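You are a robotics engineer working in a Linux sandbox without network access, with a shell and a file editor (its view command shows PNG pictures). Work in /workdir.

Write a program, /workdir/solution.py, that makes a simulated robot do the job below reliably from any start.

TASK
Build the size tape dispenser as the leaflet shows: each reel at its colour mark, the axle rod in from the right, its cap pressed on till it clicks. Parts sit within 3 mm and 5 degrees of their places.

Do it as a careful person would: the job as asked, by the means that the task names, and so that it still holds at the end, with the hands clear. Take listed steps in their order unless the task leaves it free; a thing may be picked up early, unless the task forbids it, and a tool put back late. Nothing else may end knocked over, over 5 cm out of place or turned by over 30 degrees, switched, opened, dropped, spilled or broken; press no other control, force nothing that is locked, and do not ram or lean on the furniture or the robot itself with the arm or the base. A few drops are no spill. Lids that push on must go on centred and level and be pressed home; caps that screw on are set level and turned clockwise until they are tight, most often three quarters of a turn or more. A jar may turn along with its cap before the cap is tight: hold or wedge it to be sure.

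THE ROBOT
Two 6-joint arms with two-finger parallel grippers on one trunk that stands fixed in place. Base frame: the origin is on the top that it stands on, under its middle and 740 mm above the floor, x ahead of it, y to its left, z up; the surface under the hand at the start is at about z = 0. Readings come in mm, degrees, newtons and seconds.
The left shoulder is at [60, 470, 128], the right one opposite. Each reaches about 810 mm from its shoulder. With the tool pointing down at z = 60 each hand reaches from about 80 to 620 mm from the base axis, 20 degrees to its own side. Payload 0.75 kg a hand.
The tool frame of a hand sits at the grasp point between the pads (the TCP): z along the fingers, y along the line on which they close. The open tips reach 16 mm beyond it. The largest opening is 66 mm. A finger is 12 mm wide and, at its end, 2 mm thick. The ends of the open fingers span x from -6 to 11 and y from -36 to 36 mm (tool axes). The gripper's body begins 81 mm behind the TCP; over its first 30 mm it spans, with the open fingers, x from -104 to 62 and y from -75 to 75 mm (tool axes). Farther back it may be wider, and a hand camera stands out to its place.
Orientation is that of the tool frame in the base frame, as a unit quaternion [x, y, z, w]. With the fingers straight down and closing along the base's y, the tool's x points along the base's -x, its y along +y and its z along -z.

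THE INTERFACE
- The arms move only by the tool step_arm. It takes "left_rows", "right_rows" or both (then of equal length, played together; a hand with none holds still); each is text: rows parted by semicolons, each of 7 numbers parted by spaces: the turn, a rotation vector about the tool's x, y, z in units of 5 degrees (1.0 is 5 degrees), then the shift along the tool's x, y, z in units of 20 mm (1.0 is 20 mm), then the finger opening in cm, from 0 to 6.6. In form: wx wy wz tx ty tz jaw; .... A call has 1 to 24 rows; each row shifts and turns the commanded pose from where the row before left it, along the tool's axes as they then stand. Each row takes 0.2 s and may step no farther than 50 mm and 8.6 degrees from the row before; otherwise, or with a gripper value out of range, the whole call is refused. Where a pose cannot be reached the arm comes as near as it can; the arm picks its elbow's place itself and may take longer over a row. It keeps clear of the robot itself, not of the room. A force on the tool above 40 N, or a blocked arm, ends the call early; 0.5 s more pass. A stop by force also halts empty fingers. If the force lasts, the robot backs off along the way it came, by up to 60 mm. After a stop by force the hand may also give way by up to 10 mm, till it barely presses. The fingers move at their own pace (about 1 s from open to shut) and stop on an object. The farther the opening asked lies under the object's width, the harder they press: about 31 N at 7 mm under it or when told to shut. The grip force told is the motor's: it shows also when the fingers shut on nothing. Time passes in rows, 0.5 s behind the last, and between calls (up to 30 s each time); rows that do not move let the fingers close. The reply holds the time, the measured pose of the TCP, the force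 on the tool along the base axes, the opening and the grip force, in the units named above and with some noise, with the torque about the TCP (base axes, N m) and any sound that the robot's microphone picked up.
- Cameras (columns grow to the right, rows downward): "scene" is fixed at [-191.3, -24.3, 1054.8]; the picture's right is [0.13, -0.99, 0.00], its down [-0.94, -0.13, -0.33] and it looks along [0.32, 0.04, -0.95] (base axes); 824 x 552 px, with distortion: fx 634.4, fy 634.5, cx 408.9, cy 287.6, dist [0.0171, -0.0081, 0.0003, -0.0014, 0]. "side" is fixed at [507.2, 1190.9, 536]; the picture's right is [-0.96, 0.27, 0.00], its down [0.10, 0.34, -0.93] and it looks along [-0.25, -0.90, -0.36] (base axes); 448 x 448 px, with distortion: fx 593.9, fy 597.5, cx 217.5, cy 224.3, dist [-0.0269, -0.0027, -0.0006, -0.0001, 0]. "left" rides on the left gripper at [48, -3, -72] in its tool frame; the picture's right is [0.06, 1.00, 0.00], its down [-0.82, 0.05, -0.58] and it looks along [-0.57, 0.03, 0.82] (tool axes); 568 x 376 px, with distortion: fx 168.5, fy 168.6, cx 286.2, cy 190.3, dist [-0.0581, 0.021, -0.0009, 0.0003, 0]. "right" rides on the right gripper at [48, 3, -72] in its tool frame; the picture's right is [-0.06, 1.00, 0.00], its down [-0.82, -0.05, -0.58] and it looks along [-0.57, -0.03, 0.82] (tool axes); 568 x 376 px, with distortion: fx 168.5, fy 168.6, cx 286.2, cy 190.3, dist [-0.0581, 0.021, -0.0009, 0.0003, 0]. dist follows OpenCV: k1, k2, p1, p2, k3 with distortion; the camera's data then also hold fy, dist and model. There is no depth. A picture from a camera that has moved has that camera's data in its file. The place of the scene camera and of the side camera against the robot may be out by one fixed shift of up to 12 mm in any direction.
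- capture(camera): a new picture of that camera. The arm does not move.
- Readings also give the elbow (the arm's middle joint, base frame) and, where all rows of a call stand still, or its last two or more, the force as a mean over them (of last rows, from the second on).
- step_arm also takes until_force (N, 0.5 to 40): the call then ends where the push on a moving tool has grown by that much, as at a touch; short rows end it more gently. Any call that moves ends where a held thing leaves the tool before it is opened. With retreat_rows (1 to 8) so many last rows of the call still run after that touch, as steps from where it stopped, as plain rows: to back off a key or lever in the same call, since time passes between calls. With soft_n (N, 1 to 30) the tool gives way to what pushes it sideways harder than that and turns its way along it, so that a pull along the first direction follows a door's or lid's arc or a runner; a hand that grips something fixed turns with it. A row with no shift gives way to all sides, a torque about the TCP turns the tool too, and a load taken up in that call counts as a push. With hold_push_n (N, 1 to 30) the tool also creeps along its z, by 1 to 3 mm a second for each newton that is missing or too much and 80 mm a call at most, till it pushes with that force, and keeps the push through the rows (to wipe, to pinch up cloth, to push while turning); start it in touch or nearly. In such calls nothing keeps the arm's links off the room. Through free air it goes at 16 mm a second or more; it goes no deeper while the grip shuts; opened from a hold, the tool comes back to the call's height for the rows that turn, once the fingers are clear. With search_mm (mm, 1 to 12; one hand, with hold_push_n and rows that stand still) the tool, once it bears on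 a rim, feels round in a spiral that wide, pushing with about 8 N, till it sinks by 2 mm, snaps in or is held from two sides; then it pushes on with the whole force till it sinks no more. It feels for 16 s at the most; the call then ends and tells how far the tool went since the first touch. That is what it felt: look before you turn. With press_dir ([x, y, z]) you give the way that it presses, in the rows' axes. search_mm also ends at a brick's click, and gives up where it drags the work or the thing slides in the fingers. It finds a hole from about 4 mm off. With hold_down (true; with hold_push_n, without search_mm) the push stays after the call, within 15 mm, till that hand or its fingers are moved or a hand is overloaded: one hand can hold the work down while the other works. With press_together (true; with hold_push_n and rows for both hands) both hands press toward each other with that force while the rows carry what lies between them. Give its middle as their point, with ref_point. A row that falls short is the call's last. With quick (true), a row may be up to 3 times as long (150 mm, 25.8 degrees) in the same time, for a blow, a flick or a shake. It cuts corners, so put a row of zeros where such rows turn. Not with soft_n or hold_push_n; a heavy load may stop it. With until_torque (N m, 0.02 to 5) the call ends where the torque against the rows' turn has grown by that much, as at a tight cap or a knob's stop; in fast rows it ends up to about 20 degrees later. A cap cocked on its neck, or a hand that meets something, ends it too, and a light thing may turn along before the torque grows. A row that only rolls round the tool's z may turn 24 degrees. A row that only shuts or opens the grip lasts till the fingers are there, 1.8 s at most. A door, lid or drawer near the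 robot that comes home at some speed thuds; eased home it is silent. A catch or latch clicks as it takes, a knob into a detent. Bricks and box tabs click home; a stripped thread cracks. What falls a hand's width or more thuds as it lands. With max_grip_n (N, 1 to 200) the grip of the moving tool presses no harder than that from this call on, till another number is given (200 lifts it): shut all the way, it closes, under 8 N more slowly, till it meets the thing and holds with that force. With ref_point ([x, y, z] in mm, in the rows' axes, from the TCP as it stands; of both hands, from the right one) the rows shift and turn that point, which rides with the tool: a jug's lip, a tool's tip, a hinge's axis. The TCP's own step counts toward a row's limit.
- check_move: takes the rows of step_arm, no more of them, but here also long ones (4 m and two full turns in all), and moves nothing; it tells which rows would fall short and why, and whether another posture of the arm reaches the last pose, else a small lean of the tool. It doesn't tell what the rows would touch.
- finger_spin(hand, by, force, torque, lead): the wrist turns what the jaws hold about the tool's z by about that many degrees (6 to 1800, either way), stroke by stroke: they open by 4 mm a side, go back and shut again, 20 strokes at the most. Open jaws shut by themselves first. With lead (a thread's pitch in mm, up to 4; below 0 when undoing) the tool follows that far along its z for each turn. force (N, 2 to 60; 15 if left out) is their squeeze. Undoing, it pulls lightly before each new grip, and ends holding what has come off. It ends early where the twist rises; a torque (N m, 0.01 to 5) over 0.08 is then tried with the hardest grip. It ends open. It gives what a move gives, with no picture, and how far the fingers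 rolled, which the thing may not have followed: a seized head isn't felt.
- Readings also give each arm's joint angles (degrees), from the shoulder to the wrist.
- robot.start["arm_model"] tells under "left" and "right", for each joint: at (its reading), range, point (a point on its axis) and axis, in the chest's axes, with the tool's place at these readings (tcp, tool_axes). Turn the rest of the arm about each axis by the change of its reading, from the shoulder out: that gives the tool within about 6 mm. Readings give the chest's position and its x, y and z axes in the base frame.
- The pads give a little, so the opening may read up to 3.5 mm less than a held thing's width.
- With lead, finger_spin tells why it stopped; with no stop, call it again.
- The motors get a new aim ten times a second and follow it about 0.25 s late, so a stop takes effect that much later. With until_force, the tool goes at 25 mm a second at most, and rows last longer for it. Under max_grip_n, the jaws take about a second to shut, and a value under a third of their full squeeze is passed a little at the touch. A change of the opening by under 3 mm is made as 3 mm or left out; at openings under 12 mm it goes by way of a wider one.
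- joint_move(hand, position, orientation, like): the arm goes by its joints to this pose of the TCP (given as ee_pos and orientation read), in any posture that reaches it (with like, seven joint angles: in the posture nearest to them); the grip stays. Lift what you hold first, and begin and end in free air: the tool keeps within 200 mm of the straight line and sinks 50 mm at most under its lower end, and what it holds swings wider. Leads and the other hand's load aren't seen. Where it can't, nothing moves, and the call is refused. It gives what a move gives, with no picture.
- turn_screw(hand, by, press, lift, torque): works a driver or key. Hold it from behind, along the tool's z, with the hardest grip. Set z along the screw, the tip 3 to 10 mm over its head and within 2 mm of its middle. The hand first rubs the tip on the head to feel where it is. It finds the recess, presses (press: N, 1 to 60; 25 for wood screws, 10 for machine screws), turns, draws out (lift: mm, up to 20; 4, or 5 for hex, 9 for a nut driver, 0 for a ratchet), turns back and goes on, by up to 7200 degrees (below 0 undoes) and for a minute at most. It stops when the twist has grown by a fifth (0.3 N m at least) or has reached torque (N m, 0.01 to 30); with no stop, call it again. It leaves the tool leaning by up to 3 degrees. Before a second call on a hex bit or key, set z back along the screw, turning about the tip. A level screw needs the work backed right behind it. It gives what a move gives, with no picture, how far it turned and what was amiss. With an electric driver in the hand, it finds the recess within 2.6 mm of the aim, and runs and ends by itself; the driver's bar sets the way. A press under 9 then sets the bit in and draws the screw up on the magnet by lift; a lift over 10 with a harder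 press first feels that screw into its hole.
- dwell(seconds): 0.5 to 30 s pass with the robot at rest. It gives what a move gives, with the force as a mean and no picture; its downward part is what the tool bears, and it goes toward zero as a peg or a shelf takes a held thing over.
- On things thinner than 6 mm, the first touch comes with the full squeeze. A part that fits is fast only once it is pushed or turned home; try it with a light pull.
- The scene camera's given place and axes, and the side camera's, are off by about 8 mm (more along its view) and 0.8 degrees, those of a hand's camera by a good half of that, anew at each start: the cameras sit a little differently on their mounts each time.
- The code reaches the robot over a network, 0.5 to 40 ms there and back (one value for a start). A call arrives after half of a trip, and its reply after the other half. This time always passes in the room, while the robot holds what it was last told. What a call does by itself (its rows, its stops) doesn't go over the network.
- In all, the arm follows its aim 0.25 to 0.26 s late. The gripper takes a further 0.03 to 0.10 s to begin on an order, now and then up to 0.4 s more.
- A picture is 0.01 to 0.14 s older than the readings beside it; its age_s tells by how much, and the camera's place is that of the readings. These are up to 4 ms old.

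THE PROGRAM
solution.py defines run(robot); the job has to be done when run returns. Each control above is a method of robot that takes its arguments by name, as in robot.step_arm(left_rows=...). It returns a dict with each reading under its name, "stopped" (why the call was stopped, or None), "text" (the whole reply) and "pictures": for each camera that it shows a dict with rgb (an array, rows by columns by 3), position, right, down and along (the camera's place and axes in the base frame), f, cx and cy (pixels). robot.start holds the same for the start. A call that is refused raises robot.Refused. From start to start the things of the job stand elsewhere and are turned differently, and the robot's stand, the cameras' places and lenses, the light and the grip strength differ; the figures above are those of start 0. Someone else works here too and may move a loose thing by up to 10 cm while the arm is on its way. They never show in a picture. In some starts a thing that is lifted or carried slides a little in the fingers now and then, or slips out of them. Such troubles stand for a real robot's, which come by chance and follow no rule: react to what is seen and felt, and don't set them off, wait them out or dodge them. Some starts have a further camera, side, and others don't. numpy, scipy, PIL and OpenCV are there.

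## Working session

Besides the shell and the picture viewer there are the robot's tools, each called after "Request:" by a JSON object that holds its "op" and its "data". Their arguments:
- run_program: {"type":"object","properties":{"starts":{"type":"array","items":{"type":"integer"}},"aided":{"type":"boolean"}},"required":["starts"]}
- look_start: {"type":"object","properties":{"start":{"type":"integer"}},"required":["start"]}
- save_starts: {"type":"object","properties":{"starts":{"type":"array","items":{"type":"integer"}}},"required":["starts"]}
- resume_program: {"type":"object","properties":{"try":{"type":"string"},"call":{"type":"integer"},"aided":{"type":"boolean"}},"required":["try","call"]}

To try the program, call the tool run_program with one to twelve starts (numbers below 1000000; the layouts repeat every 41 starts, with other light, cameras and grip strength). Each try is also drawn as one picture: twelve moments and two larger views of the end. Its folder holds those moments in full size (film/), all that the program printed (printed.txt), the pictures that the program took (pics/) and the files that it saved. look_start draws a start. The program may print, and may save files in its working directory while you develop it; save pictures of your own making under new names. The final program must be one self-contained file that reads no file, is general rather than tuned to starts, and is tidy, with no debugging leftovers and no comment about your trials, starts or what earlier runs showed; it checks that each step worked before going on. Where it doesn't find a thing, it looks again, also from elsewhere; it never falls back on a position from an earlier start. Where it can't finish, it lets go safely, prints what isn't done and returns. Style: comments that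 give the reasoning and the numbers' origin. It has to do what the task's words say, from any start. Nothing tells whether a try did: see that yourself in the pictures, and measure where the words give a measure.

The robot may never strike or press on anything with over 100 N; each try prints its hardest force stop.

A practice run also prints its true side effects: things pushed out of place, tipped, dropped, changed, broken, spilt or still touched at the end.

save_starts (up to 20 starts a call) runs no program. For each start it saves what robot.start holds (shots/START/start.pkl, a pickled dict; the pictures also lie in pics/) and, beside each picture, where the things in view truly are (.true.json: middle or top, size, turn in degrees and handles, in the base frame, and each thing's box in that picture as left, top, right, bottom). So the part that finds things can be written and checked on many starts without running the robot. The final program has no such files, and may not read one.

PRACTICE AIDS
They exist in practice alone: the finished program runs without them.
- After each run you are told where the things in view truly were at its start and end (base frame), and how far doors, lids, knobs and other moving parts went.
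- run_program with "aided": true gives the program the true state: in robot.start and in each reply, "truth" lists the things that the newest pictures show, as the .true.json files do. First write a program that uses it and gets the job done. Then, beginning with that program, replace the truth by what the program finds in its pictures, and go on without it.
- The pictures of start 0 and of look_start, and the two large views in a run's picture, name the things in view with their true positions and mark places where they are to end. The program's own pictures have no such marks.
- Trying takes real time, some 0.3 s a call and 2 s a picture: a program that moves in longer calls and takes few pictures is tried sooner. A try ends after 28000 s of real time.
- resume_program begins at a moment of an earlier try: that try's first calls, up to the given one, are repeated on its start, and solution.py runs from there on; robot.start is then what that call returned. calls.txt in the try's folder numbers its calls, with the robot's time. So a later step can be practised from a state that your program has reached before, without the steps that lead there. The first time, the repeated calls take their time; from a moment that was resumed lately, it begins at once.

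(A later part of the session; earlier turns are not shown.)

```bash
cd /workdir; cat dev/build.sh dev/resume.sh dev/run1.py dev/run3.py dev/debug.py; cat /tmp/sub.py; cat dev/tv.py dev/fin.py; head -30 runs/033_start59/log.txt
```

```text
#!/bin/bash
# build.sh extra.py : sources + debugging + extra
cd /workdir; cat src/[1-9]*.py dev/debug.py ${1:+dev/$1} > solution.py; python -m py_compile solution.py && echo built
#!/bin/bash
# resume.sh extra.py checkpoint.pkl
cd /workdir; dev/build.sh $1; echo "STATE = '$(base64 -w0 $2)'" >> solution.py; echo "DEV['calls'] = $((10#$(basename $2 | cut -d_ -f2)))" >> solution.py
_Job=Job
def run(robot):
    robot=Spy(robot)
    job=restore(robot,STATE) if 'STATE' in globals() else Job(robot)
    try:
        job.build()
    except (Trouble, robot.Refused) as trouble:
        print('Giving up: %s.' % trouble)
    job.finish()
    undone = [part.name for part in job.parts if part.width and not part.seated]
    print('Not seen in place: %s.' % ', '.join(undone) if undone else 'The dispenser is built.', DEV['calls'], DEV['time'])
    r=robot.capture(camera='scene'); r=robot.dwell(seconds=0.5)
    if r.get('truth'): pickle.dump(r['truth'],open('end.pkl','wb'))
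_steps=Job.steps
Job.steps=lambda self:[s for s in _steps(self) if s[0] is not self.cap and s[0] not in self.rollers]
_Job=Job
def run(robot):
    robot=Spy(robot)
    job=restore(robot,STATE) if 'STATE' in globals() else Job(robot)
    try:
        job.build()
    except (Trouble, robot.Refused) as trouble:
        print('Giving up: %s.' % trouble)
    job.finish()
    undone = [part.name for part in job.parts if part.width and not part.seated]
    print('Not seen in place: %s.' % ', '.join(undone) if undone else 'The dispenser is built.', DEV['calls'], DEV['time'])
    r=robot.capture(camera='scene'); r=robot.dwell(seconds=0.5)
    if r.get('truth'): pickle.dump(r['truth'],open('end.pkl','wb'))


# ---- development only ----
import pickle, time, os
from PIL import Image
np.set_printoptions(precision=2, suppress=True, linewidth=220)
DEV = dict(n=0, calls=0, time=0, truth=None)
def note(*a):
    print('[%d %ds]' % (DEV['calls'], DEV['time']), *[('%.2f' % x if isinstance(x, (float, np.floating)) else x) for x in a], flush=True)
def trace(tag, pics, bodies, ground='table'):
    pics = pics if isinstance(pics, list) else [pics]
    DEV['n'] += 1
    os.makedirs('tr', exist_ok=True)
    names = {id(v): k for k, v in globals().items() if isinstance(v, Shape)}
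    names.update({id(v): 'REELS["%s"]' % k for k, v in REELS.items()})
    def on(b): return None if b.on is None else ('p', pics.index(b.on)) if b.on in pics else ('b', bodies.index(b.on)) if b.on in bodies else None
    pickle.dump(dict(tag=tag, ground=ground, pics=[{k: v for k, v in p.__dict__.items() if k not in ('features', '_tints', 'blind', 'rgb')} | dict(blind=np.packbits(p.blind), png=cv2.imencode('.png', p.rgb)[1]) for p in pics],
                     bodies=[dict(shape=names.get(id(b.shape)) or b.shape.__dict__, T=b.T, sigma=b.sigma, used=b.used, on=on(b), seen=b.seen, match=b.match) for b in bodies], truth=DEV['truth']), open('tr/%03d.pkl' % DEV['n'], 'wb'))
    note('  #%d' % DEV['n'], tag, ' '.join('%s%d/%d' % (names.get(id(b.shape), '?').replace('REELS["', '')[:3], b.seen, 100*b.match) for b in bodies if b.used and b.seen))
class Spy:
    def __init__(self, robot): self._r = robot; self.start = robot.start; self.Refused = robot.Refused
    def __getattr__(self, name):
        f = getattr(self._r, name)
        def call(**k):
            r = f(**k); DEV['calls'] += 1
            DEV['time'] = r.get('time', DEV['time'])
            if r.get('truth'): DEV['truth'] = r['truth']
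            extra = {a: b for a, b in r.items() if not a.startswith(('left_', 'right_', 'chest', 'left joints', 'right joints')) and a not in ('text', 'time', 'truth', 'pictures', 'stops so far') and b}
            if extra: note('   reply', name, extra)
            return r
        return call
def checkpoint(job, tag):
    r = job.robot
    job.robot = None
    for a in job.arms: a.robot = None; a.reply = {k: v for k, v in a.reply.items() if k not in ('pictures', 'truth')}
    names = {id(v): k for k, v in globals().items() if isinstance(v, Shape)}
    names.update({id(v): 'REELS["%s"]' % k for k, v in REELS.items()})
    import io
    class P(pickle.Pickler):
        def persistent_id(self, o):
            if isinstance(o, Shape) and id(o) in names: return names[id(o)]
            if isinstance(o, type) and o.__name__ in ('Job', 'Arm', 'Part', 'Shape'): return o.__name__
    f = io.BytesIO(); P(f, 2).dump(job)
    open('cp_%04d_%s.pkl' % (DEV['calls'], tag), 'wb').write(f.getvalue())
    job.robot = r
    for a in job.arms: a.robot = r
    note('checkpoint', tag)
def restore(robot, data):
    import io, base64
    class U(pickle.Unpickler):
        def persistent_load(self, name): return eval(name)
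    job = U(io.BytesIO(base64.b64decode(data))).load()
    job.robot = robot
    for a in job.arms:
        a.robot = robot
        if not hasattr(a, 'heard'): a.heard = []
    for p in job.parts + job.fixtures:
        if not hasattr(p, 'tumbled'): p.tumbled = False
        if not hasattr(p, 'near'): p.near = False
    if 'patch' in globals(): patch(job)
    return job
import sys
class Quiet:
    """Notes go to a file, so the tool's reply stays short."""
    def __init__(self): self.f=open('log.txt','w')
    def write(self,s): self.f.write(s); self.f.flush()
    def flush(self): pass
def note(*a):
    if 'log' not in DEV: DEV['log']=Quiet()
    print('[%d %ds]' % (DEV['calls'], DEV['time']), *[('%.2f' % x if isinstance(x, (float, np.floating)) else x) for x in a], file=DEV['log'])
    if a[0] in ('TROUBLE',): print('[%d]' % DEV['calls'], *a)
def truths():
    return '; '.join('%s %s y%d t%d'%(e['name'].split()[-1],np.array(e['centre']).astype(int),e.get('yaw',0),e.get('tilt',0)) for e in DEV['truth'] or [] if e['name'].split()[-1] not in ('shorts','t-shirt','leaflet'))
def sub(f,a,b,n=1):
    s=open(f).read(); assert s.count(a)>=1,(f,a); assert n!=1 or s.count(a)==1,(f,a,s.count(a)); open(f,'w').write(s.replace(a,b))
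def cut(f,a,b,new):
    s=open(f).read(); assert s.count(a)==1,(a,s.count(a)); i=s.index(a); j=s.index(b,i) if b else len(s); open(f,'w').write(s[:i]+new+s[j:])
G,V,S,H,A,U,B,J,R=['/workdir/src/'+x for x in('10_geometry.py','20_vision.py','30_shapes.py','40_hand.py','50_arm.py','60_setup.py','70_bench.py','80_job.py','90_run.py')]
"""tv.py run n [n...] : overlay of traces"""
from core import *
import core
from common import mont,save,glob,pickle
def loadtr(run,n):
    d=pickle.load(open(glob.glob('/workdir/runs/%s*/tr/%03d.pkl'%(run,n))[0],'rb'))
    pics=[]
    for p in d['pics']:
        q=Picture.__new__(Picture);q.__dict__.update(p)
        q.rgb=cv2.imdecode(p['png'],1);q.blind=np.unpackbits(p['blind'])[:q.height*q.width].reshape(q.height,q.width)>0
        q.features=cv2.GaussianBlur(q.rgb.astype(np.float32)@OPPONENT.T,(0,0),0.6);q._tints=None;pics.append(q)
    bodies=[]
    for b in d['bodies']:
        if isinstance(b['shape'],str): s=eval(b['shape'],core.__dict__)
        else: s=Shape();s.__dict__.update(b['shape'])
        B=Body(s,b['T'],b['sigma'],None,b['used']);B.name=b['shape'] if isinstance(b['shape'],str) else '?';B.seen,B.match=b['seen'],b['match'];bodies.append(B)
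    for b,B in zip(d['bodies'],bodies):
        if b['on']: B.on=(pics if b['on'][0]=='p' else bodies)[b['on'][1]]
    return pics,bodies,d
if __name__=='__main__':
    args=sys.argv[1:];raw='-r' in args;full='-f' in args;args=[a for a in args if a[0]!='-']
    ims=[];lab=[]
    for a in args:
        if not a.isdigit() or a is args[0]: run=a;continue
        pics,bodies,d=loadtr(run,int(a))
        for p in pics:
            im=overlay(p,bodies,3,(0,0,p.width,p.height) if full else None)
            if raw: im=(255*(p.rgb/255.)**(1/1.3)).astype(np.uint8)
            f=min(900/im.shape[1],640/im.shape[0]);ims.append(cv2.resize(im,None,fx=f,fy=f,interpolation=cv2.INTER_AREA if f<1 else cv2.INTER_CUBIC));lab.append(a+' '+d['tag'])
    mont(ims,2 if len(ims)>1 else 1,'a.png',lab=lab)
"""fin.py RUN : true end offsets, last checks and troubles"""
import sys,glob,pickle,re,os,numpy as np
from final import offsets
WANT=dict(divider=[(4,y,48) for y in(-84,-42,0,42,84)],reel=[(4,y,50) for y in(-63,-21,21,63)],rod=[(4,-2.5,50)],cap=[(4,98.5,50)],roller=[(-33,0,77),(41,0,77)])
def report(d,verbose=False):
    if not os.path.exists(d+'/end.pkl'): print(d[-12:],'no end'); return
    o=offsets(pickle.load(open(d+'/end.pkl','rb')));out=[]
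    for k,w in WANT.items():
        v=o.get(k,[])
        if len(v)!=len(w): out.append('%s %d seen'%(k,len(v)));continue
        e=np.array(v)[:,:3]-w;i=np.linalg.norm(e,axis=1).argmax()
        out.append('%s %s t%s'%(k,e[i].round(1).tolist(),max(abs(x[3]-90*(k!='divider')) for x in v)))
    log=open(d+'/log.txt').read()
    print(d.split('/')[-1],'; '.join(out))
    if verbose:
        for k in('rod','cap'):
            print('    ',re.findall(r'check %s .*'%k,log)[-1:],re.findall(r'fit %s (\S+)'%k,log)[-1:])
if __name__=='__main__':
    for d in sorted(glob.glob('/workdir/runs/%s*'%sys.argv[1])): report(d,'-v' in sys.argv)
[543 790s]   #1 board+rod BOA181/86 ROD216/78 ROL104/85 ROL107/64
[543 790s] fit rod 0.79 [ 0.14  0.18 -0.   -0.03  0.   -0.04]
[548 795s] took rod 5.40
[557 809s]   #2 base BAS219/77 DIV52/90 DIV175/81 red145/91
[560 812s]   #3 rod HEL89/97
[560 812s] fit rod 0.98 [ 0.08 -0.15  0.49 -0.05 -0.    0.22]
[560 812s]   sighted -1.50 -0.50 0.24
[560 812s]   sighted -0.50 0.50 0.58
[567 818s]   #4 base BAS212/76 DIV51/92 DIV174/85 red145/93
[567 818s] pushed 14 0 14.61 [  -0.08 -173.39    2.61    0.05   -0.     -0.09] base [-0.27  0.2   0.04  0.09  0.03  0.06] [-4.6 -6.9 -0.4]
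[569 820s]   #5 rod HEL70/94
[569 820s] swung 0.94 [-0.05 -0.12 -0.05 -0.39 -0.    0.04]
[572 822s]   #6 base BAS208/75 DIV51/86 DIV179/83 red146/91
[572 822s] pushed 30 0 31.11 [  -0.51 -156.89    1.44    0.23   -0.     -0.17] base [ 0.48  0.03  0.16 -0.01  0.    0.1 ] [-3.9 -6.5 -0.8]
[574 825s]   #7 rod HEL70/94
[574 825s] swung 0.94 [-0.03 -0.04  0.02 -0.28 -0.    0.07]
[577 827s]   #8 base BAS203/77 DIV48/85 DIV173/83 red144/94
[577 827s] pushed 56 0 56.71 [  -0.01 -131.29    1.43    0.01    0.      0.09] base [-0.16  0.06 -0.23  0.1  -0.01 -0.05] [-4.4 -7.3 -1.1]
[579 830s]   #9 rod HEL70/87
[579 830s] swung 0.87 [ 0.1  -0.13  0.03 -0.63 -0.    0.04]
[582 832s]   #10 base BAS212/78 DIV48/87 DIV177/84 red146/95
[582 832s] pushed 76 0 76.68 [   0.15 -111.32    0.47    0.18    0.      0.18] base [-0.08 -0.17  0.08 -0.11 -0.01 -0.05] [-5.2 -8.6 -1.2]
[584 835s]   #11 rod HEL67/94
[584 835s] swung 0.94 [ 0.08 -0.15  0.14 -0.62 -0.    0.07]
[587 837s]   #12 base BAS220/78 DIV46/86 DIV177/84 red145/93
[587 837s] pushed 98 0 98.08 [ -0.   -89.92   0.64   0.14   0.     0.07] base [-0.02  0.07  0.02 -0.02  0.02  0.01] [-3.7 -8.5 -1.2]
[589 840s]   #13 rod HEL74/90
[589 840s] swung 0.91 [ 0.05 -0.12  0.14 -0.68 -0.    0.09]
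[592 842s]   #14 base BAS215/79 DIV46/84 DIV174/83 red145/90
[592 842s] pushed 121.92 0 122.31 [ -0.12 -65.69   0.26   0.04   0.     0.07] base [ 0.32  0.16 -0.17  0.04 -0.    0.03] [-4.4 -9.  -0.4]
```

```bash
cd /workdir; dev/build.sh run1.py
```

```text
built
```

Request:
{"op": "run_program", "data": {"starts": [51,59,60,61,62,63,64,65,66,67,68,69], "aided": true}}

```text
start 51: the program ran to its end; ended at 1288 s after 867 calls; force stops 0; side effects: none; picture: runs/034_start51/film.png
truly, at the start (base frame, mm): tape dispenser base middle [336.0, 19.0, 14.0], turned -99.0 degrees; plywood divider middle [324.0, 369.0, 43.0], turned -92.0 degrees; plywood divider middle [322.0, 327.0, 43.0], turned -92.0 degrees; plywood divider middle [320.0, 285.0, 43.0], turned -92.0 degrees; plywood divider middle [319.0, 243.0, 43.0], turned -92.0 degrees; plywood divider middle [317.0, 201.0, 43.0], turned -92.0 degrees; size tape reel middle [363.0, -275.0, 20.0], turned -90.0 degrees; size tape reel middle [149.0, -201.0, 12.0], turned -9.0 degrees; size tape reel middle [363.0, -193.0, 20.0], turned -10.0 degrees; size tape reel middle [277.0, -219.0, 20.0], turned -123.0 degrees; axle rod middle [351.0, -411.0, 26.0], turned -90.0 degrees; guide roller middle [351.0, -335.0, 26.0], turned -90.0 degrees; guide roller middle [351.0, -373.0, 26.0], turned -90.0 degrees; end cap middle [458.0, -287.0, 18.0], turned -88.0 degrees; tape dispenser leaflet middle [593.0, 11.0, 133.0], turned -90.0 degrees; reel board middle [351.0, -295.0, 13.0], turned -90.0 degrees
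truly, at the end (base frame, mm): tape dispenser base middle [336.0, 19.0, 14.0], turned -99.0 degrees; plywood divider middle [352.0, 101.0, 48.0], turned -99.0 degrees; plywood divider middle [346.0, 60.0, 48.0], turned -99.0 degrees; plywood divider middle [340.0, 18.0, 48.0], turned -99.0 degrees; plywood divider middle [334.0, -23.0, 48.0], turned -99.0 degrees; plywood divider middle [328.0, -65.0, 48.0], turned -99.0 degrees; size tape reel middle [348.0, 81.0, 50.0], turned -9.0 degrees; size tape reel middle [343.0, 40.0, 50.0], turned -8.0 degrees; size tape reel middle [337.0, -4.0, 49.0], turned -11.0 degrees; size tape reel middle [330.0, -44.0, 49.0], turned -8.0 degrees; axle rod middle [340.0, 15.0, 49.0], turned -8.0 degrees; guide roller middle [377.0, 14.0, 77.0], turned -8.0 degrees; guide roller middle [304.0, 25.0, 77.0], turned -8.0 degrees; end cap middle [354.0, 115.0, 49.0], turned 172.0 degrees; hemmed pair of shorts middle [332.0, -576.0, 32.0], its own corners (two of the hem, then the upper outer ends) [[317.0, -557.0, 1.0], [319.0, -639.0, 1.0], [383.0, -635.0, 3.0], [384.0, -515.0, 2.0]], the middle of its top edge [394.0, -573.0, 2.0], 16% lying open; teal t-shirt middle [380.0, 585.0, 32.0], its own corners (two of the hem, then the upper outer ends) [[301.0, 580.0, 1.0], [373.0, 588.0, 1.0], [429.0, 486.0, 1.0], [325.0, 661.0, 1.0]], the middle of its top edge [464.0, 562.0, 5.0], 20% lying open
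[602] TROUBLE the cap was not between the fingers
The dispenser is built. 865 1286.5

start 59: the program ran to its end; ended at 1407 s after 934 calls; force stops 0; side effects: none; picture: runs/034_start59/film.png
truly, at the start (base frame, mm): tape dispenser base middle [280.0, 73.0, 14.0], turned -95.0 degrees; plywood divider middle [289.0, 419.0, 43.0], turned -105.0 degrees; plywood divider middle [278.0, 379.0, 43.0], turned -105.0 degrees; plywood divider middle [267.0, 338.0, 43.0], turned -105.0 degrees; plywood divider middle [256.0, 297.0, 43.0], turned -105.0 degrees; plywood divider middle [245.0, 257.0, 43.0], turned -105.0 degrees; size tape reel middle [309.0, -230.0, 20.0], turned -90.0 degrees; size tape reel middle [219.0, -106.0, 19.0], turned 112.0 degrees; size tape reel middle [343.0, -106.0, 19.0], turned -158.0 degrees; size tape reel middle [225.0, -230.0, 20.0], turned 30.0 degrees; axle rod middle [297.0, -365.0, 26.0], turned -90.0 degrees; guide roller middle [297.0, -289.0, 26.0], turned -90.0 degrees; guide roller middle [297.0, -327.0, 26.0], turned -90.0 degrees; end cap middle [522.0, -226.0, 10.0], turned 22.0 degrees; tape dispenser leaflet middle [542.0, 23.0, 133.0], turned -90.0 degrees; reel board middle [297.0, -250.0, 13.0], turned -90.0 degrees
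truly, at the end (base frame, mm): tape dispenser base middle [280.0, 73.0, 14.0], turned -95.0 degrees; plywood divider middle [291.0, 157.0, 48.0], turned -95.0 degrees; plywood divider middle [287.0, 115.0, 48.0], turned -95.0 degrees; plywood divider middle [284.0, 73.0, 48.0], turned -95.0 degrees; plywood divider middle [280.0, 31.0, 48.0], turned -95.0 degrees; plywood divider middle [277.0, -11.0, 48.0], turned -94.0 degrees; size tape reel middle [289.0, 137.0, 50.0], turned 177.0 degrees; size tape reel middle [285.0, 95.0, 50.0], turned -5.0 degrees; size tape reel middle [283.0, 53.0, 50.0], turned 175.0 degrees; size tape reel middle [279.0, 11.0, 50.0], turned 175.0 degrees; axle rod middle [284.0, 71.0, 49.0], turned -5.0 degrees; guide roller middle [321.0, 70.0, 77.0], turned -5.0 degrees; guide roller middle [247.0, 75.0, 77.0], turned -5.0 degrees; end cap middle [292.0, 172.0, 49.0], turned -5.0 degrees; hemmed pair of shorts middle [281.0, -526.0, 32.0], its own corners (two of the hem, then the upper outer ends) [[267.0, -507.0, 1.0], [269.0, -589.0, 1.0], [333.0, -585.0, 3.0], [334.0, -465.0, 2.0]], the middle of its top edge [344.0, -523.0, 2.0], 16% lying open; teal t-shirt middle [330.0, 634.0, 32.0], its own corners (two of the hem, then the upper outer ends) [[251.0, 630.0, 1.0], [323.0, 638.0, 1.0], [379.0, 536.0, 1.0], [275.0, 711.0, 1.0]], the middle of its top edge [414.0, 612.0, 5.0], 20% lying open
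[572] TROUBLE the green reel does not sit right
The dispenser is built. 932 1405.6

start 60: the program ran to its end; ended at 1076 s after 691 calls; force stops 0; side effects: tr cap is still touched; picture: runs/034_start60/film.png
truly, at the start (base frame, mm): tape dispenser base middle [285.0, 4.0, 14.0], turned -91.0 degrees; plywood divider middle [301.0, 356.0, 43.0], turned -104.0 degrees; plywood divider middle [290.0, 315.0, 43.0], turned -104.0 degrees; plywood divider middle [280.0, 275.0, 43.0], turned -104.0 degrees; plywood divider middle [269.0, 234.0, 43.0], turned -104.0 degrees; plywood divider middle [259.0, 193.0, 43.0], turned -104.0 degrees; size tape reel middle [307.0, -279.0, 20.0], turned -91.0 degrees; size tape reel middle [129.0, -119.0, 12.0], turned -90.0 degrees; size tape reel middle [283.0, -181.0, 20.0], turned 19.0 degrees; size tape reel middle [223.0, -277.0, 20.0], turned 29.0 degrees; axle rod middle [292.0, -414.0, 26.0], turned -91.0 degrees; guide roller middle [294.0, -338.0, 26.0], turned -91.0 degrees; guide roller middle [293.0, -376.0, 26.0], turned -91.0 degrees; end cap middle [399.0, -263.0, 18.0], turned -119.0 degrees; tape dispenser leaflet middle [544.0, 17.0, 133.0], turned -87.0 degrees; reel board middle [295.0, -299.0, 13.0], turned -91.0 degrees
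truly, at the end (base frame, mm): tape dispenser base middle [285.0, 4.0, 14.0], turned -91.0 degrees; plywood divider middle [290.0, 88.0, 48.0], turned -91.0 degrees; plywood divider middle [290.0, 45.0, 48.0], turned -91.0 degrees; plywood divider middle [290.0, 3.0, 48.0], turned -91.0 degrees; plywood divider middle [289.0, -38.0, 48.0], turned -91.0 degrees; plywood divider middle [289.0, -81.0, 48.0], turned -91.0 degrees; size tape reel middle [290.0, 67.0, 50.0], turned 179.0 degrees; size tape reel middle [289.0, 25.0, 49.0], turned 179.0 degrees; size tape reel middle [289.0, -17.0, 49.0], turned -1.0 degrees; size tape reel middle [289.0, -60.0, 49.0], turned 180.0 degrees; axle rod middle [290.0, -1.0, 49.0], turned -1.0 degrees; guide roller middle [294.0, -338.0, 26.0], turned -91.0 degrees; guide roller middle [293.0, -376.0, 26.0], turned -91.0 degrees; end cap middle [275.0, -492.0, 195.0], turned -90.0 degrees; hemmed pair of shorts middle [281.0, -576.0, 32.0], its own corners (two of the hem, then the upper outer ends) [[267.0, -557.0, 1.0], [269.0, -640.0, 1.0], [333.0, -636.0, 3.0], [334.0, -515.0, 2.0]], the middle of its top edge [344.0, -573.0, 2.0], 16% lying open; teal t-shirt middle [330.0, 584.0, 32.0], its own corners (two of the hem, then the upper outer ends) [[251.0, 580.0, 1.0], [323.0, 588.0, 1.0], [379.0, 486.0, 1.0], [275.0, 661.0, 1.0]], the middle of its top edge [414.0, 562.0, 5.0], 20% lying open
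[589] TROUBLE the base is not where it was
[670] TROUBLE there is no free place for the cap
[675] TROUBLE there is no free place for the cap
[678] TROUBLE there is no free place for the cap
[681] TROUBLE there is no free place for the cap
[684] TROUBLE there is no free place for the cap
[687] TROUBLE there is no free place for the cap
Giving up: there is no free place for the cap.
The right hand could not be put away: there is no free place for the cap.
Not seen in place: divider, divider, divider, divider, divider, red reel, yellow reel, green reel, blue reel, rod, cap, roller, roller. 689 1072.8

start 61: the program ran to its end; ended at 1143 s after 769 calls; force stops 0; side effects: none; picture: runs/034_start61/film.png
truly, at the start (base frame, mm): tape dispenser base middle [330.0, 12.0, 14.0], turned -80.0 degrees; plywood divider middle [327.0, 364.0, 43.0], turned -90.0 degrees; plywood divider middle [327.0, 322.0, 43.0], turned -90.0 degrees; plywood divider middle [327.0, 280.0, 43.0], turned -90.0 degrees; plywood divider middle [327.0, 238.0, 43.0], turned -90.0 degrees; plywood divider middle [327.0, 196.0, 43.0], turned -90.0 degrees; size tape reel middle [355.0, -277.0, 20.0], turned -93.0 degrees; size tape reel middle [305.0, -190.0, 20.0], turned 7.0 degrees; size tape reel middle [423.0, -162.0, 20.0], turned 168.0 degrees; size tape reel middle [271.0, -273.0, 20.0], turned 27.0 degrees; axle rod middle [336.0, -412.0, 26.0], turned -93.0 degrees; guide roller middle [340.0, -336.0, 26.0], turned -93.0 degrees; guide roller middle [338.0, -374.0, 26.0], turned -93.0 degrees; end cap middle [442.0, -289.0, 18.0], turned 135.0 degrees; tape dispenser leaflet middle [597.0, -29.0, 133.0], turned -87.0 degrees; hemmed pair of shorts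 middle [331.0, -576.0, 32.0], its own corners (two of the hem, then the upper outer ends) [[317.0, -557.0, 1.0], [319.0, -640.0, 1.0], [383.0, -636.0, 3.0], [384.0, -515.0, 2.0]], the middle of its top edge [394.0, -573.0, 2.0], 16% lying open
truly, at the end (base frame, mm): tape dispenser base middle [330.0, 12.0, 14.0], turned -80.0 degrees; plywood divider middle [320.0, 95.0, 48.0], turned -80.0 degrees; plywood divider middle [327.0, 54.0, 48.0], turned -80.0 degrees; plywood divider middle [334.0, 13.0, 48.0], turned -80.0 degrees; plywood divider middle [342.0, -29.0, 48.0], turned -80.0 degrees; plywood divider middle [349.0, -70.0, 48.0], turned -80.0 degrees; size tape reel middle [323.0, 76.0, 50.0], turned 10.0 degrees; size tape reel middle [331.0, 33.0, 49.0], turned -170.0 degrees; size tape reel middle [337.0, -8.0, 50.0], turned -170.0 degrees; size tape reel middle [345.0, -50.0, 50.0], turned -171.0 degrees; axle rod middle [335.0, 11.0, 49.0], turned 10.0 degrees; guide roller middle [370.0, 20.0, 77.0], turned 10.0 degrees; guide roller middle [298.0, 7.0, 77.0], turned 10.0 degrees; end cap middle [317.0, 111.0, 49.0], turned 10.0 degrees; hemmed pair of shorts middle [331.0, -576.0, 32.0], its own corners (two of the hem, then the upper outer ends) [[317.0, -557.0, 1.0], [319.0, -640.0, 1.0], [383.0, -636.0, 3.0], [384.0, -515.0, 2.0]], the middle of its top edge [394.0, -573.0, 2.0], 16% lying open; teal t-shirt middle [380.0, 584.0, 32.0], its own corners (two of the hem, then the upper outer ends) [[301.0, 580.0, 1.0], [373.0, 588.0, 1.0], [429.0, 486.0, 1.0], [325.0, 661.0, 1.0]], the middle of its top edge [464.0, 562.0, 5.0], 20% lying open
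The dispenser is built. 767 1142.4

start 62: the program ran to its end; ended at 1401 s after 925 calls; force stops 0; side effects: none; picture: runs/034_start62/film.png
truly, at the start (base frame, mm): tape dispenser base middle [333.0, -15.0, 14.0], turned -90.0 degrees; plywood divider middle [327.0, 364.0, 43.0], turned -90.0 degrees; plywood divider middle [327.0, 322.0, 43.0], turned -90.0 degrees; plywood divider middle [327.0, 280.0, 43.0], turned -90.0 degrees; plywood divider middle [327.0, 238.0, 43.0], turned -90.0 degrees; plywood divider middle [327.0, 196.0, 43.0], turned -90.0 degrees; size tape reel middle [349.0, -279.0, 20.0], turned -86.0 degrees; size tape reel middle [260.0, -202.0, 20.0], turned -46.0 degrees; size tape reel middle [362.0, -196.0, 20.0], turned -10.0 degrees; size tape reel middle [266.0, -284.0, 20.0], turned 34.0 degrees; axle rod middle [347.0, -414.0, 26.0], turned -86.0 degrees; guide roller middle [341.0, -339.0, 26.0], turned -86.0 degrees; guide roller middle [344.0, -376.0, 26.0], turned -86.0 degrees; end cap middle [572.0, -244.0, 10.0], turned -169.0 degrees; reel board middle [339.0, -299.0, 13.0], turned -86.0 degrees; tape dispenser leaflet middle [599.0, 30.0, 133.0], turned -88.0 degrees
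truly, at the end (base frame, mm): tape dispenser base middle [424.0, 12.0, 14.0], turned -89.0 degrees; plywood divider middle [427.0, 96.0, 48.0], turned -89.0 degrees; plywood divider middle [428.0, 54.0, 48.0], turned -89.0 degrees; plywood divider middle [428.0, 12.0, 48.0], turned -89.0 degrees; plywood divider middle [429.0, -30.0, 48.0], turned -89.0 degrees; plywood divider middle [429.0, -72.0, 48.0], turned -89.0 degrees; size tape reel middle [427.0, 76.0, 49.0], turned 0.0 degrees; size tape reel middle [428.0, 33.0, 49.0], turned 1.0 degrees; size tape reel middle [429.0, -8.0, 50.0], turned 1.0 degrees; size tape reel middle [428.0, -51.0, 49.0], turned -179.0 degrees; axle rod middle [429.0, 10.0, 49.0], turned 1.0 degrees; guide roller middle [465.0, 14.0, 77.0], turned -179.0 degrees; guide roller middle [392.0, 13.0, 77.0], turned 1.0 degrees; end cap middle [428.0, 111.0, 49.0], turned 1.0 degrees; hemmed pair of shorts middle [331.0, -576.0, 32.0], its own corners (two of the hem, then the upper outer ends) [[317.0, -557.0, 1.0], [319.0, -640.0, 1.0], [383.0, -636.0, 3.0], [384.0, -515.0, 2.0]], the middle of its top edge [394.0, -573.0, 2.0], 16% lying open; teal t-shirt middle [380.0, 584.0, 32.0], its own corners (two of the hem, then the upper outer ends) [[301.0, 580.0, 1.0], [373.0, 588.0, 1.0], [429.0, 486.0, 1.0], [325.0, 661.0, 1.0]], the middle of its top edge [464.0, 562.0, 5.0], 20% lying open
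[28] TROUBLE the views of the base do not agree, as if it had been moved
The dispenser is built. 923 1400.4

start 63: the program ran to its end; ended at 1152 s after 764 calls; force stops 0; side effects: none; picture: runs/034_start63/film.png
truly, at the start (base frame, mm): tape dispenser base middle [337.0, 0.0, 14.0], turned -90.0 degrees; plywood divider middle [323.0, 354.0, 43.0], turned -91.0 degrees; plywood divider middle [322.0, 312.0, 43.0], turned -91.0 degrees; plywood divider middle [322.0, 270.0, 43.0], turned -91.0 degrees; plywood divider middle [321.0, 228.0, 43.0], turned -91.0 degrees; plywood divider middle [321.0, 186.0, 43.0], turned -91.0 degrees; size tape reel middle [359.0, -280.0, 20.0], turned -90.0 degrees; size tape reel middle [201.0, -151.0, 12.0], turned 35.0 degrees; size tape reel middle [367.0, -181.0, 20.0], turned 57.0 degrees; size tape reel middle [219.0, -243.0, 17.0], turned 85.0 degrees; axle rod middle [347.0, -415.0, 26.0], turned -90.0 degrees; guide roller middle [347.0, -339.0, 26.0], turned -90.0 degrees; guide roller middle [347.0, -377.0, 26.0], turned -90.0 degrees; end cap middle [456.0, -243.0, 18.0], turned 44.0 degrees; tape dispenser leaflet middle [589.0, 4.0, 133.0], turned -88.0 degrees; reel board middle [347.0, -300.0, 13.0], turned -90.0 degrees
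truly, at the end (base frame, mm): tape dispenser base middle [337.0, 0.0, 14.0], turned -90.0 degrees; plywood divider middle [341.0, 84.0, 48.0], turned -90.0 degrees; plywood divider middle [341.0, 42.0, 48.0], turned -90.0 degrees; plywood divider middle [341.0, 0.0, 48.0], turned -90.0 degrees; plywood divider middle [341.0, -42.0, 48.0], turned -90.0 degrees; plywood divider middle [341.0, -84.0, 48.0], turned -90.0 degrees; size tape reel middle [340.0, 64.0, 50.0], turned 180.0 degrees; size tape reel middle [341.0, 22.0, 49.0], turned -180.0 degrees; size tape reel middle [341.0, -22.0, 49.0], turned 180.0 degrees; size tape reel middle [341.0, -62.0, 49.0], turned 0.0 degrees; axle rod middle [341.0, -2.0, 49.0], turned 0.0 degrees; guide roller middle [377.0, 0.0, 77.0], turned 0.0 degrees; guide roller middle [304.0, -1.0, 77.0], turned 0.0 degrees; end cap middle [340.0, 99.0, 49.0], turned 0.0 degrees; hemmed pair of shorts middle [331.0, -576.0, 32.0], its own corners (two of the hem, then the upper outer ends) [[317.0, -557.0, 1.0], [319.0, -640.0, 1.0], [383.0, -636.0, 3.0], [384.0, -515.0, 2.0]], the middle of its top edge [394.0, -573.0, 2.0], 16% lying open; teal t-shirt middle [380.0, 584.0, 32.0], its own corners (two of the hem, then the upper outer ends) [[301.0, 580.0, 1.0], [373.0, 588.0, 1.0], [429.0, 486.0, 1.0], [325.0, 661.0, 1.0]], the middle of its top edge [464.0, 562.0, 5.0], 20% lying open
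The dispenser is built. 762 1150.8

start 64: the program ran to its end; ended at 1344 s after 852 calls; force stops 0; side effects: none; picture: runs/034_start64/film.png
truly, at the start (base frame, mm): tape dispenser base middle [336.0, 20.0, 14.0], turned -95.0 degrees; plywood divider middle [327.0, 364.0, 43.0], turned -90.0 degrees; plywood divider middle [327.0, 322.0, 43.0], turned -90.0 degrees; plywood divider middle [327.0, 280.0, 43.0], turned -90.0 degrees; plywood divider middle [327.0, 238.0, 43.0], turned -90.0 degrees; plywood divider middle [327.0, 196.0, 43.0], turned -90.0 degrees; size tape reel middle [350.0, -287.0, 20.0], turned -89.0 degrees; size tape reel middle [269.0, -172.0, 20.0], turned 12.0 degrees; size tape reel middle [349.0, -205.0, 20.0], turned -9.0 degrees; size tape reel middle [266.0, -287.0, 20.0], turned 31.0 degrees; axle rod middle [339.0, -422.0, 26.0], turned -89.0 degrees; guide roller middle [338.0, -346.0, 26.0], turned -89.0 degrees; guide roller middle [339.0, -384.0, 26.0], turned -89.0 degrees; end cap middle [485.0, -298.0, 10.0], turned 32.0 degrees; tape dispenser leaflet middle [600.0, 29.0, 133.0], turned -89.0 degrees; reel board middle [338.0, -307.0, 13.0], turned -89.0 degrees
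truly, at the end (base frame, mm): tape dispenser base middle [336.0, 21.0, 14.0], turned -95.0 degrees; plywood divider middle [347.0, 104.0, 48.0], turned -95.0 degrees; plywood divider middle [343.0, 63.0, 48.0], turned -95.0 degrees; plywood divider middle [340.0, 21.0, 48.0], turned -95.0 degrees; plywood divider middle [336.0, -21.0, 48.0], turned -95.0 degrees; plywood divider middle [332.0, -63.0, 48.0], turned -95.0 degrees; size tape reel middle [346.0, 84.0, 50.0], turned 175.0 degrees; size tape reel middle [341.0, 43.0, 49.0], turned -5.0 degrees; size tape reel middle [337.0, 0.0, 50.0], turned -5.0 degrees; size tape reel middle [334.0, -43.0, 49.0], turned 176.0 degrees; axle rod middle [340.0, 18.0, 49.0], turned -5.0 degrees; guide roller middle [377.0, 18.0, 77.0], turned -5.0 degrees; guide roller middle [303.0, 24.0, 77.0], turned -5.0 degrees; end cap middle [348.0, 119.0, 49.0], turned -5.0 degrees; hemmed pair of shorts middle [331.0, -576.0, 32.0], its own corners (two of the hem, then the upper outer ends) [[317.0, -557.0, 1.0], [319.0, -640.0, 1.0], [383.0, -636.0, 3.0], [384.0, -515.0, 2.0]], the middle of its top edge [394.0, -573.0, 2.0], 16% lying open; teal t-shirt middle [380.0, 584.0, 32.0], its own corners (two of the hem, then the upper outer ends) [[301.0, 580.0, 1.0], [373.0, 588.0, 1.0], [429.0, 486.0, 1.0], [325.0, 661.0, 1.0]], the middle of its top edge [464.0, 562.0, 5.0], 20% lying open
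[736] TROUBLE the board is not where it was
The dispenser is built. 850 1342.5

start 65: the program ran to its end; ended at 1221 s after 796 calls; force stops 0; side effects: none; picture: runs/034_start65/film.png
truly, at the start (base frame, mm): tape dispenser base middle [334.0, 21.0, 14.0], turned -89.0 degrees; plywood divider middle [327.0, 364.0, 43.0], turned -90.0 degrees; plywood divider middle [327.0, 322.0, 43.0], turned -90.0 degrees; plywood divider middle [327.0, 280.0, 43.0], turned -90.0 degrees; plywood divider middle [327.0, 238.0, 43.0], turned -90.0 degrees; plywood divider middle [327.0, 196.0, 43.0], turned -90.0 degrees; size tape reel middle [359.0, -280.0, 20.0], turned -90.0 degrees; size tape reel middle [205.0, -128.0, 12.0], turned 22.0 degrees; size tape reel middle [359.0, -198.0, 20.0], turned -10.0 degrees; size tape reel middle [275.0, -280.0, 20.0], turned 30.0 degrees; axle rod middle [347.0, -415.0, 26.0], turned -90.0 degrees; guide roller middle [347.0, -339.0, 26.0], turned -90.0 degrees; guide roller middle [347.0, -377.0, 26.0], turned -90.0 degrees; end cap middle [499.0, -267.0, 10.0], turned -3.0 degrees; reel board middle [347.0, -300.0, 13.0], turned -90.0 degrees; tape dispenser leaflet middle [592.0, -1.0, 133.0], turned -91.0 degrees
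truly, at the end (base frame, mm): tape dispenser base middle [335.0, 21.0, 14.0], turned -89.0 degrees; plywood divider middle [337.0, 105.0, 48.0], turned -89.0 degrees; plywood divider middle [338.0, 63.0, 48.0], turned -89.0 degrees; plywood divider middle [339.0, 21.0, 48.0], turned -89.0 degrees; plywood divider middle [339.0, -21.0, 48.0], turned -89.0 degrees; plywood divider middle [340.0, -63.0, 48.0], turned -89.0 degrees; size tape reel middle [337.0, 85.0, 50.0], turned -179.0 degrees; size tape reel middle [338.0, 41.0, 50.0], turned 1.0 degrees; size tape reel middle [339.0, 0.0, 50.0], turned 0.0 degrees; size tape reel middle [340.0, -42.0, 50.0], turned -177.0 degrees; axle rod middle [339.0, 18.0, 49.0], turned 1.0 degrees; guide roller middle [376.0, 22.0, 77.0], turned 1.0 degrees; guide roller middle [301.0, 19.0, 77.0], turned 1.0 degrees; end cap middle [337.0, 119.0, 49.0], turned 1.0 degrees; hemmed pair of shorts middle [332.0, -576.0, 32.0], its own corners (two of the hem, then the upper outer ends) [[317.0, -557.0, 1.0], [319.0, -639.0, 1.0], [383.0, -635.0, 3.0], [384.0, -515.0, 2.0]], the middle of its top edge [394.0, -573.0, 2.0], 16% lying open; teal t-shirt middle [380.0, 585.0, 32.0], its own corners (two of the hem, then the upper outer ends) [[301.0, 580.0, 1.0], [373.0, 588.0, 1.0], [429.0, 486.0, 1.0], [325.0, 661.0, 1.0]], the middle of its top edge [464.0, 562.0, 5.0], 20% lying open
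The dispenser is built. 794 1219.8

start 66: the program ran to its end; ended at 1253 s after 839 calls; force stops 0; side effects: none; picture: runs/034_start66/film.png
truly, at the start (base frame, mm): tape dispenser base middle [278.0, -10.0, 14.0], turned -88.0 degrees; plywood divider middle [277.0, 364.0, 43.0], turned -90.0 degrees; plywood divider middle [277.0, 322.0, 43.0], turned -90.0 degrees; plywood divider middle [277.0, 280.0, 43.0], turned -90.0 degrees; plywood divider middle [277.0, 238.0, 43.0], turned -90.0 degrees; plywood divider middle [277.0, 196.0, 43.0], turned -90.0 degrees; size tape reel middle [309.0, -280.0, 20.0], turned -90.0 degrees; size tape reel middle [225.0, -198.0, 20.0], turned -50.0 degrees; size tape reel middle [317.0, -174.0, 20.0], turned 106.0 degrees; size tape reel middle [225.0, -280.0, 20.0], turned 30.0 degrees; axle rod middle [297.0, -415.0, 26.0], turned -90.0 degrees; guide roller middle [297.0, -339.0, 26.0], turned -90.0 degrees; guide roller middle [297.0, -377.0, 26.0], turned -90.0 degrees; end cap middle [450.0, -295.0, 10.0], turned 177.0 degrees; tape dispenser leaflet middle [539.0, 12.0, 133.0], turned -89.0 degrees; reel board middle [297.0, -300.0, 13.0], turned -90.0 degrees
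truly, at the end (base frame, mm): tape dispenser base middle [278.0, -10.0, 14.0], turned -87.0 degrees; plywood divider middle [278.0, 75.0, 48.0], turned -88.0 degrees; plywood divider middle [279.0, 33.0, 48.0], turned -87.0 degrees; plywood divider middle [282.0, -10.0, 48.0], turned -87.0 degrees; plywood divider middle [284.0, -52.0, 48.0], turned -87.0 degrees; plywood divider middle [286.0, -94.0, 48.0], turned -87.0 degrees; size tape reel middle [278.0, 54.0, 50.0], turned 2.0 degrees; size tape reel middle [281.0, 12.0, 50.0], turned 3.0 degrees; size tape reel middle [283.0, -30.0, 49.0], turned 3.0 degrees; size tape reel middle [285.0, -73.0, 50.0], turned -177.0 degrees; axle rod middle [282.0, -11.0, 49.0], turned 3.0 degrees; guide roller middle [319.0, -9.0, 77.0], turned 3.0 degrees; guide roller middle [245.0, -12.0, 77.0], turned 3.0 degrees; end cap middle [276.0, 90.0, 49.0], turned 3.0 degrees; teal t-shirt middle [330.0, 584.0, 32.0], its own corners (two of the hem, then the upper outer ends) [[251.0, 580.0, 1.0], [323.0, 588.0, 1.0], [379.0, 486.0, 1.0], [275.0, 661.0, 1.0]], the middle of its top edge [414.0, 562.0, 5.0], 20% lying open; hemmed pair of shorts middle [282.0, -576.0, 32.0], its own corners (two of the hem, then the upper outer ends) [[267.0, -557.0, 1.0], [269.0, -639.0, 1.0], [333.0, -635.0, 3.0], [334.0, -515.0, 2.0]], the middle of its top edge [344.0, -573.0, 2.0], 16% lying open
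The dispenser is built. 837 1252.0

start 67: the program ran to its end; ended at 1365 s after 917 calls; force stops 0; side effects: none; picture: runs/034_start67/film.png
truly, at the start (base frame, mm): tape dispenser base middle [337.0, 0.0, 14.0], turned -90.0 degrees; plywood divider middle [325.0, 361.0, 43.0], turned -91.0 degrees; plywood divider middle [325.0, 319.0, 43.0], turned -91.0 degrees; plywood divider middle [324.0, 277.0, 43.0], turned -91.0 degrees; plywood divider middle [324.0, 235.0, 43.0], turned -91.0 degrees; plywood divider middle [323.0, 193.0, 43.0], turned -91.0 degrees; size tape reel middle [359.0, -280.0, 20.0], turned -90.0 degrees; size tape reel middle [176.0, -164.0, 12.0], turned -171.0 degrees; size tape reel middle [359.0, -198.0, 20.0], turned -10.0 degrees; size tape reel middle [275.0, -280.0, 20.0], turned 30.0 degrees; axle rod middle [347.0, -415.0, 26.0], turned -90.0 degrees; guide roller middle [347.0, -339.0, 26.0], turned -90.0 degrees; guide roller middle [347.0, -377.0, 26.0], turned -90.0 degrees; end cap middle [442.0, -271.0, 18.0], turned 159.0 degrees; reel board middle [347.0, -300.0, 13.0], turned -90.0 degrees; tape dispenser leaflet middle [595.0, -8.0, 133.0], turned -94.0 degrees
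truly, at the end (base frame, mm): tape dispenser base middle [337.0, 0.0, 14.0], turned -90.0 degrees; plywood divider middle [341.0, 84.0, 48.0], turned -90.0 degrees; plywood divider middle [342.0, 42.0, 48.0], turned -90.0 degrees; plywood divider middle [342.0, 0.0, 48.0], turned -90.0 degrees; plywood divider middle [342.0, -42.0, 48.0], turned -90.0 degrees; plywood divider middle [342.0, -84.0, 48.0], turned -90.0 degrees; size tape reel middle [342.0, 63.0, 49.0], turned -180.0 degrees; size tape reel middle [340.0, 22.0, 50.0], turned 180.0 degrees; size tape reel middle [341.0, -21.0, 49.0], turned 0.0 degrees; size tape reel middle [342.0, -63.0, 49.0], turned 180.0 degrees; axle rod middle [342.0, -3.0, 49.0], turned 0.0 degrees; guide roller middle [378.0, 0.0, 77.0], turned 0.0 degrees; guide roller middle [304.0, -1.0, 77.0], turned 0.0 degrees; end cap middle [342.0, 98.0, 49.0], turned 0.0 degrees; hemmed pair of shorts middle [332.0, -576.0, 32.0], its own corners (two of the hem, then the upper outer ends) [[317.0, -557.0, 1.0], [319.0, -639.0, 1.0], [383.0, -635.0, 3.0], [384.0, -515.0, 2.0]], the middle of its top edge [394.0, -573.0, 2.0], 16% lying open; teal t-shirt middle [380.0, 585.0, 32.0], its own corners (two of the hem, then the upper outer ends) [[301.0, 580.0, 1.0], [373.0, 588.0, 1.0], [429.0, 486.0, 1.0], [325.0, 661.0, 1.0]], the middle of its top edge [464.0, 562.0, 5.0], 20% lying open
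The dispenser is built. 915 1364.2

start 68: the program ran to its end; ended at 1324 s after 841 calls; force stops 0; side effects: none; picture: runs/034_start68/film.png
truly, at the start (base frame, mm): tape dispenser base middle [331.0, 76.0, 14.0], turned -83.0 degrees; plywood divider middle [327.0, 414.0, 43.0], turned -90.0 degrees; plywood divider middle [327.0, 372.0, 43.0], turned -90.0 degrees; plywood divider middle [327.0, 330.0, 43.0], turned -90.0 degrees; plywood divider middle [327.0, 288.0, 43.0], turned -90.0 degrees; plywood divider middle [327.0, 246.0, 43.0], turned -90.0 degrees; size tape reel middle [347.0, -226.0, 20.0], turned -85.0 degrees; size tape reel middle [256.0, -151.0, 20.0], turned -45.0 degrees; size tape reel middle [339.0, -144.0, 20.0], turned -5.0 degrees; size tape reel middle [263.0, -233.0, 20.0], turned 35.0 degrees; axle rod middle [347.0, -361.0, 26.0], turned -85.0 degrees; guide roller middle [340.0, -286.0, 26.0], turned -85.0 degrees; guide roller middle [343.0, -324.0, 26.0], turned -85.0 degrees; end cap middle [506.0, -271.0, 10.0], turned 167.0 degrees; tape dispenser leaflet middle [589.0, 45.0, 133.0], turned -87.0 degrees; reel board middle [336.0, -246.0, 13.0], turned -85.0 degrees
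truly, at the end (base frame, mm): tape dispenser base middle [331.0, 76.0, 14.0], turned -83.0 degrees; plywood divider middle [324.0, 160.0, 48.0], turned -82.0 degrees; plywood divider middle [330.0, 118.0, 48.0], turned -82.0 degrees; plywood divider middle [336.0, 77.0, 48.0], turned -83.0 degrees; plywood divider middle [341.0, 35.0, 48.0], turned -82.0 degrees; plywood divider middle [346.0, -6.0, 48.0], turned -82.0 degrees; size tape reel middle [327.0, 138.0, 49.0], turned -173.0 degrees; size tape reel middle [333.0, 98.0, 50.0], turned -173.0 degrees; size tape reel middle [337.0, 56.0, 50.0], turned 7.0 degrees; size tape reel middle [344.0, 14.0, 50.0], turned -172.0 degrees; axle rod middle [336.0, 74.0, 49.0], turned 8.0 degrees; guide roller middle [372.0, 82.0, 77.0], turned 8.0 degrees; guide roller middle [299.0, 72.0, 77.0], turned 8.0 degrees; end cap middle [323.0, 174.0, 49.0], turned 8.0 degrees; hemmed pair of shorts middle [331.0, -526.0, 32.0], its own corners (two of the hem, then the upper outer ends) [[317.0, -507.0, 1.0], [319.0, -589.0, 1.0], [383.0, -585.0, 3.0], [384.0, -465.0, 2.0]], the middle of its top edge [394.0, -523.0, 2.0], 16% lying open; teal t-shirt middle [380.0, 635.0, 32.0], its own corners (two of the hem, then the upper outer ends) [[301.0, 630.0, 1.0], [373.0, 638.0, 1.0], [429.0, 536.0, 1.0], [325.0, 711.0, 1.0]], the middle of its top edge [464.0, 612.0, 5.0], 20% lying open
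[597] TROUBLE the base is not where it was
The dispenser is built. 839 1322.8

start 69: the program ran to its end; ended at 1428 s after 933 calls; force stops 0; side effects: none; picture: runs/034_start69/film.png
truly, at the start (base frame, mm): tape dispenser base middle [330.0, 14.0, 14.0], turned -64.0 degrees; plywood divider middle [327.0, 364.0, 43.0], turned -90.0 degrees; plywood divider middle [327.0, 322.0, 43.0], turned -90.0 degrees; plywood divider middle [327.0, 280.0, 43.0], turned -90.0 degrees; plywood divider middle [327.0, 238.0, 43.0], turned -90.0 degrees; plywood divider middle [327.0, 196.0, 43.0], turned -90.0 degrees; size tape reel middle [358.0, -285.0, 20.0], turned -87.0 degrees; size tape reel middle [242.0, -213.0, 20.0], turned 93.0 degrees; size tape reel middle [343.0, -197.0, 20.0], turned -175.0 degrees; size tape reel middle [275.0, -290.0, 20.0], turned 33.0 degrees; axle rod middle [354.0, -421.0, 26.0], turned -87.0 degrees; guide roller middle [350.0, -345.0, 26.0], turned -87.0 degrees; guide roller middle [352.0, -383.0, 26.0], turned -87.0 degrees; end cap middle [455.0, -264.0, 18.0], turned -152.0 degrees; tape dispenser leaflet middle [597.0, -4.0, 133.0], turned -92.0 degrees; reel board middle [348.0, -306.0, 13.0], turned -87.0 degrees
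truly, at the end (base frame, mm): tape dispenser base middle [330.0, 14.0, 14.0], turned -64.0 degrees; plywood divider middle [296.0, 91.0, 48.0], turned -64.0 degrees; plywood divider middle [314.0, 53.0, 48.0], turned -64.0 degrees; plywood divider middle [333.0, 16.0, 48.0], turned -64.0 degrees; plywood divider middle [352.0, -22.0, 48.0], turned -64.0 degrees; plywood divider middle [371.0, -60.0, 48.0], turned -64.0 degrees; size tape reel middle [305.0, 72.0, 49.0], turned 26.0 degrees; size tape reel middle [325.0, 34.0, 50.0], turned -155.0 degrees; size tape reel middle [343.0, -3.0, 50.0], turned -154.0 degrees; size tape reel middle [361.0, -41.0, 49.0], turned -154.0 degrees; axle rod middle [334.0, 13.0, 49.0], turned 26.0 degrees; guide roller middle [367.0, 33.0, 77.0], turned 26.0 degrees; guide roller middle [301.0, -2.0, 77.0], turned 26.0 degrees; end cap middle [289.0, 104.0, 49.0], turned 26.0 degrees; hemmed pair of shorts middle [331.0, -576.0, 32.0], its own corners (two of the hem, then the upper outer ends) [[317.0, -557.0, 1.0], [319.0, -640.0, 1.0], [383.0, -636.0, 3.0], [384.0, -515.0, 2.0]], the middle of its top edge [394.0, -573.0, 2.0], 16% lying open; teal t-shirt middle [380.0, 584.0, 32.0], its own corners (two of the hem, then the upper outer ends) [[301.0, 580.0, 1.0], [373.0, 588.0, 1.0], [429.0, 486.0, 1.0], [325.0, 661.0, 1.0]], the middle of its top edge [464.0, 562.0, 5.0], 20% lying open
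[738] TROUBLE the cap was not between the fingers
The dispenser is built. 931 1426.6
```

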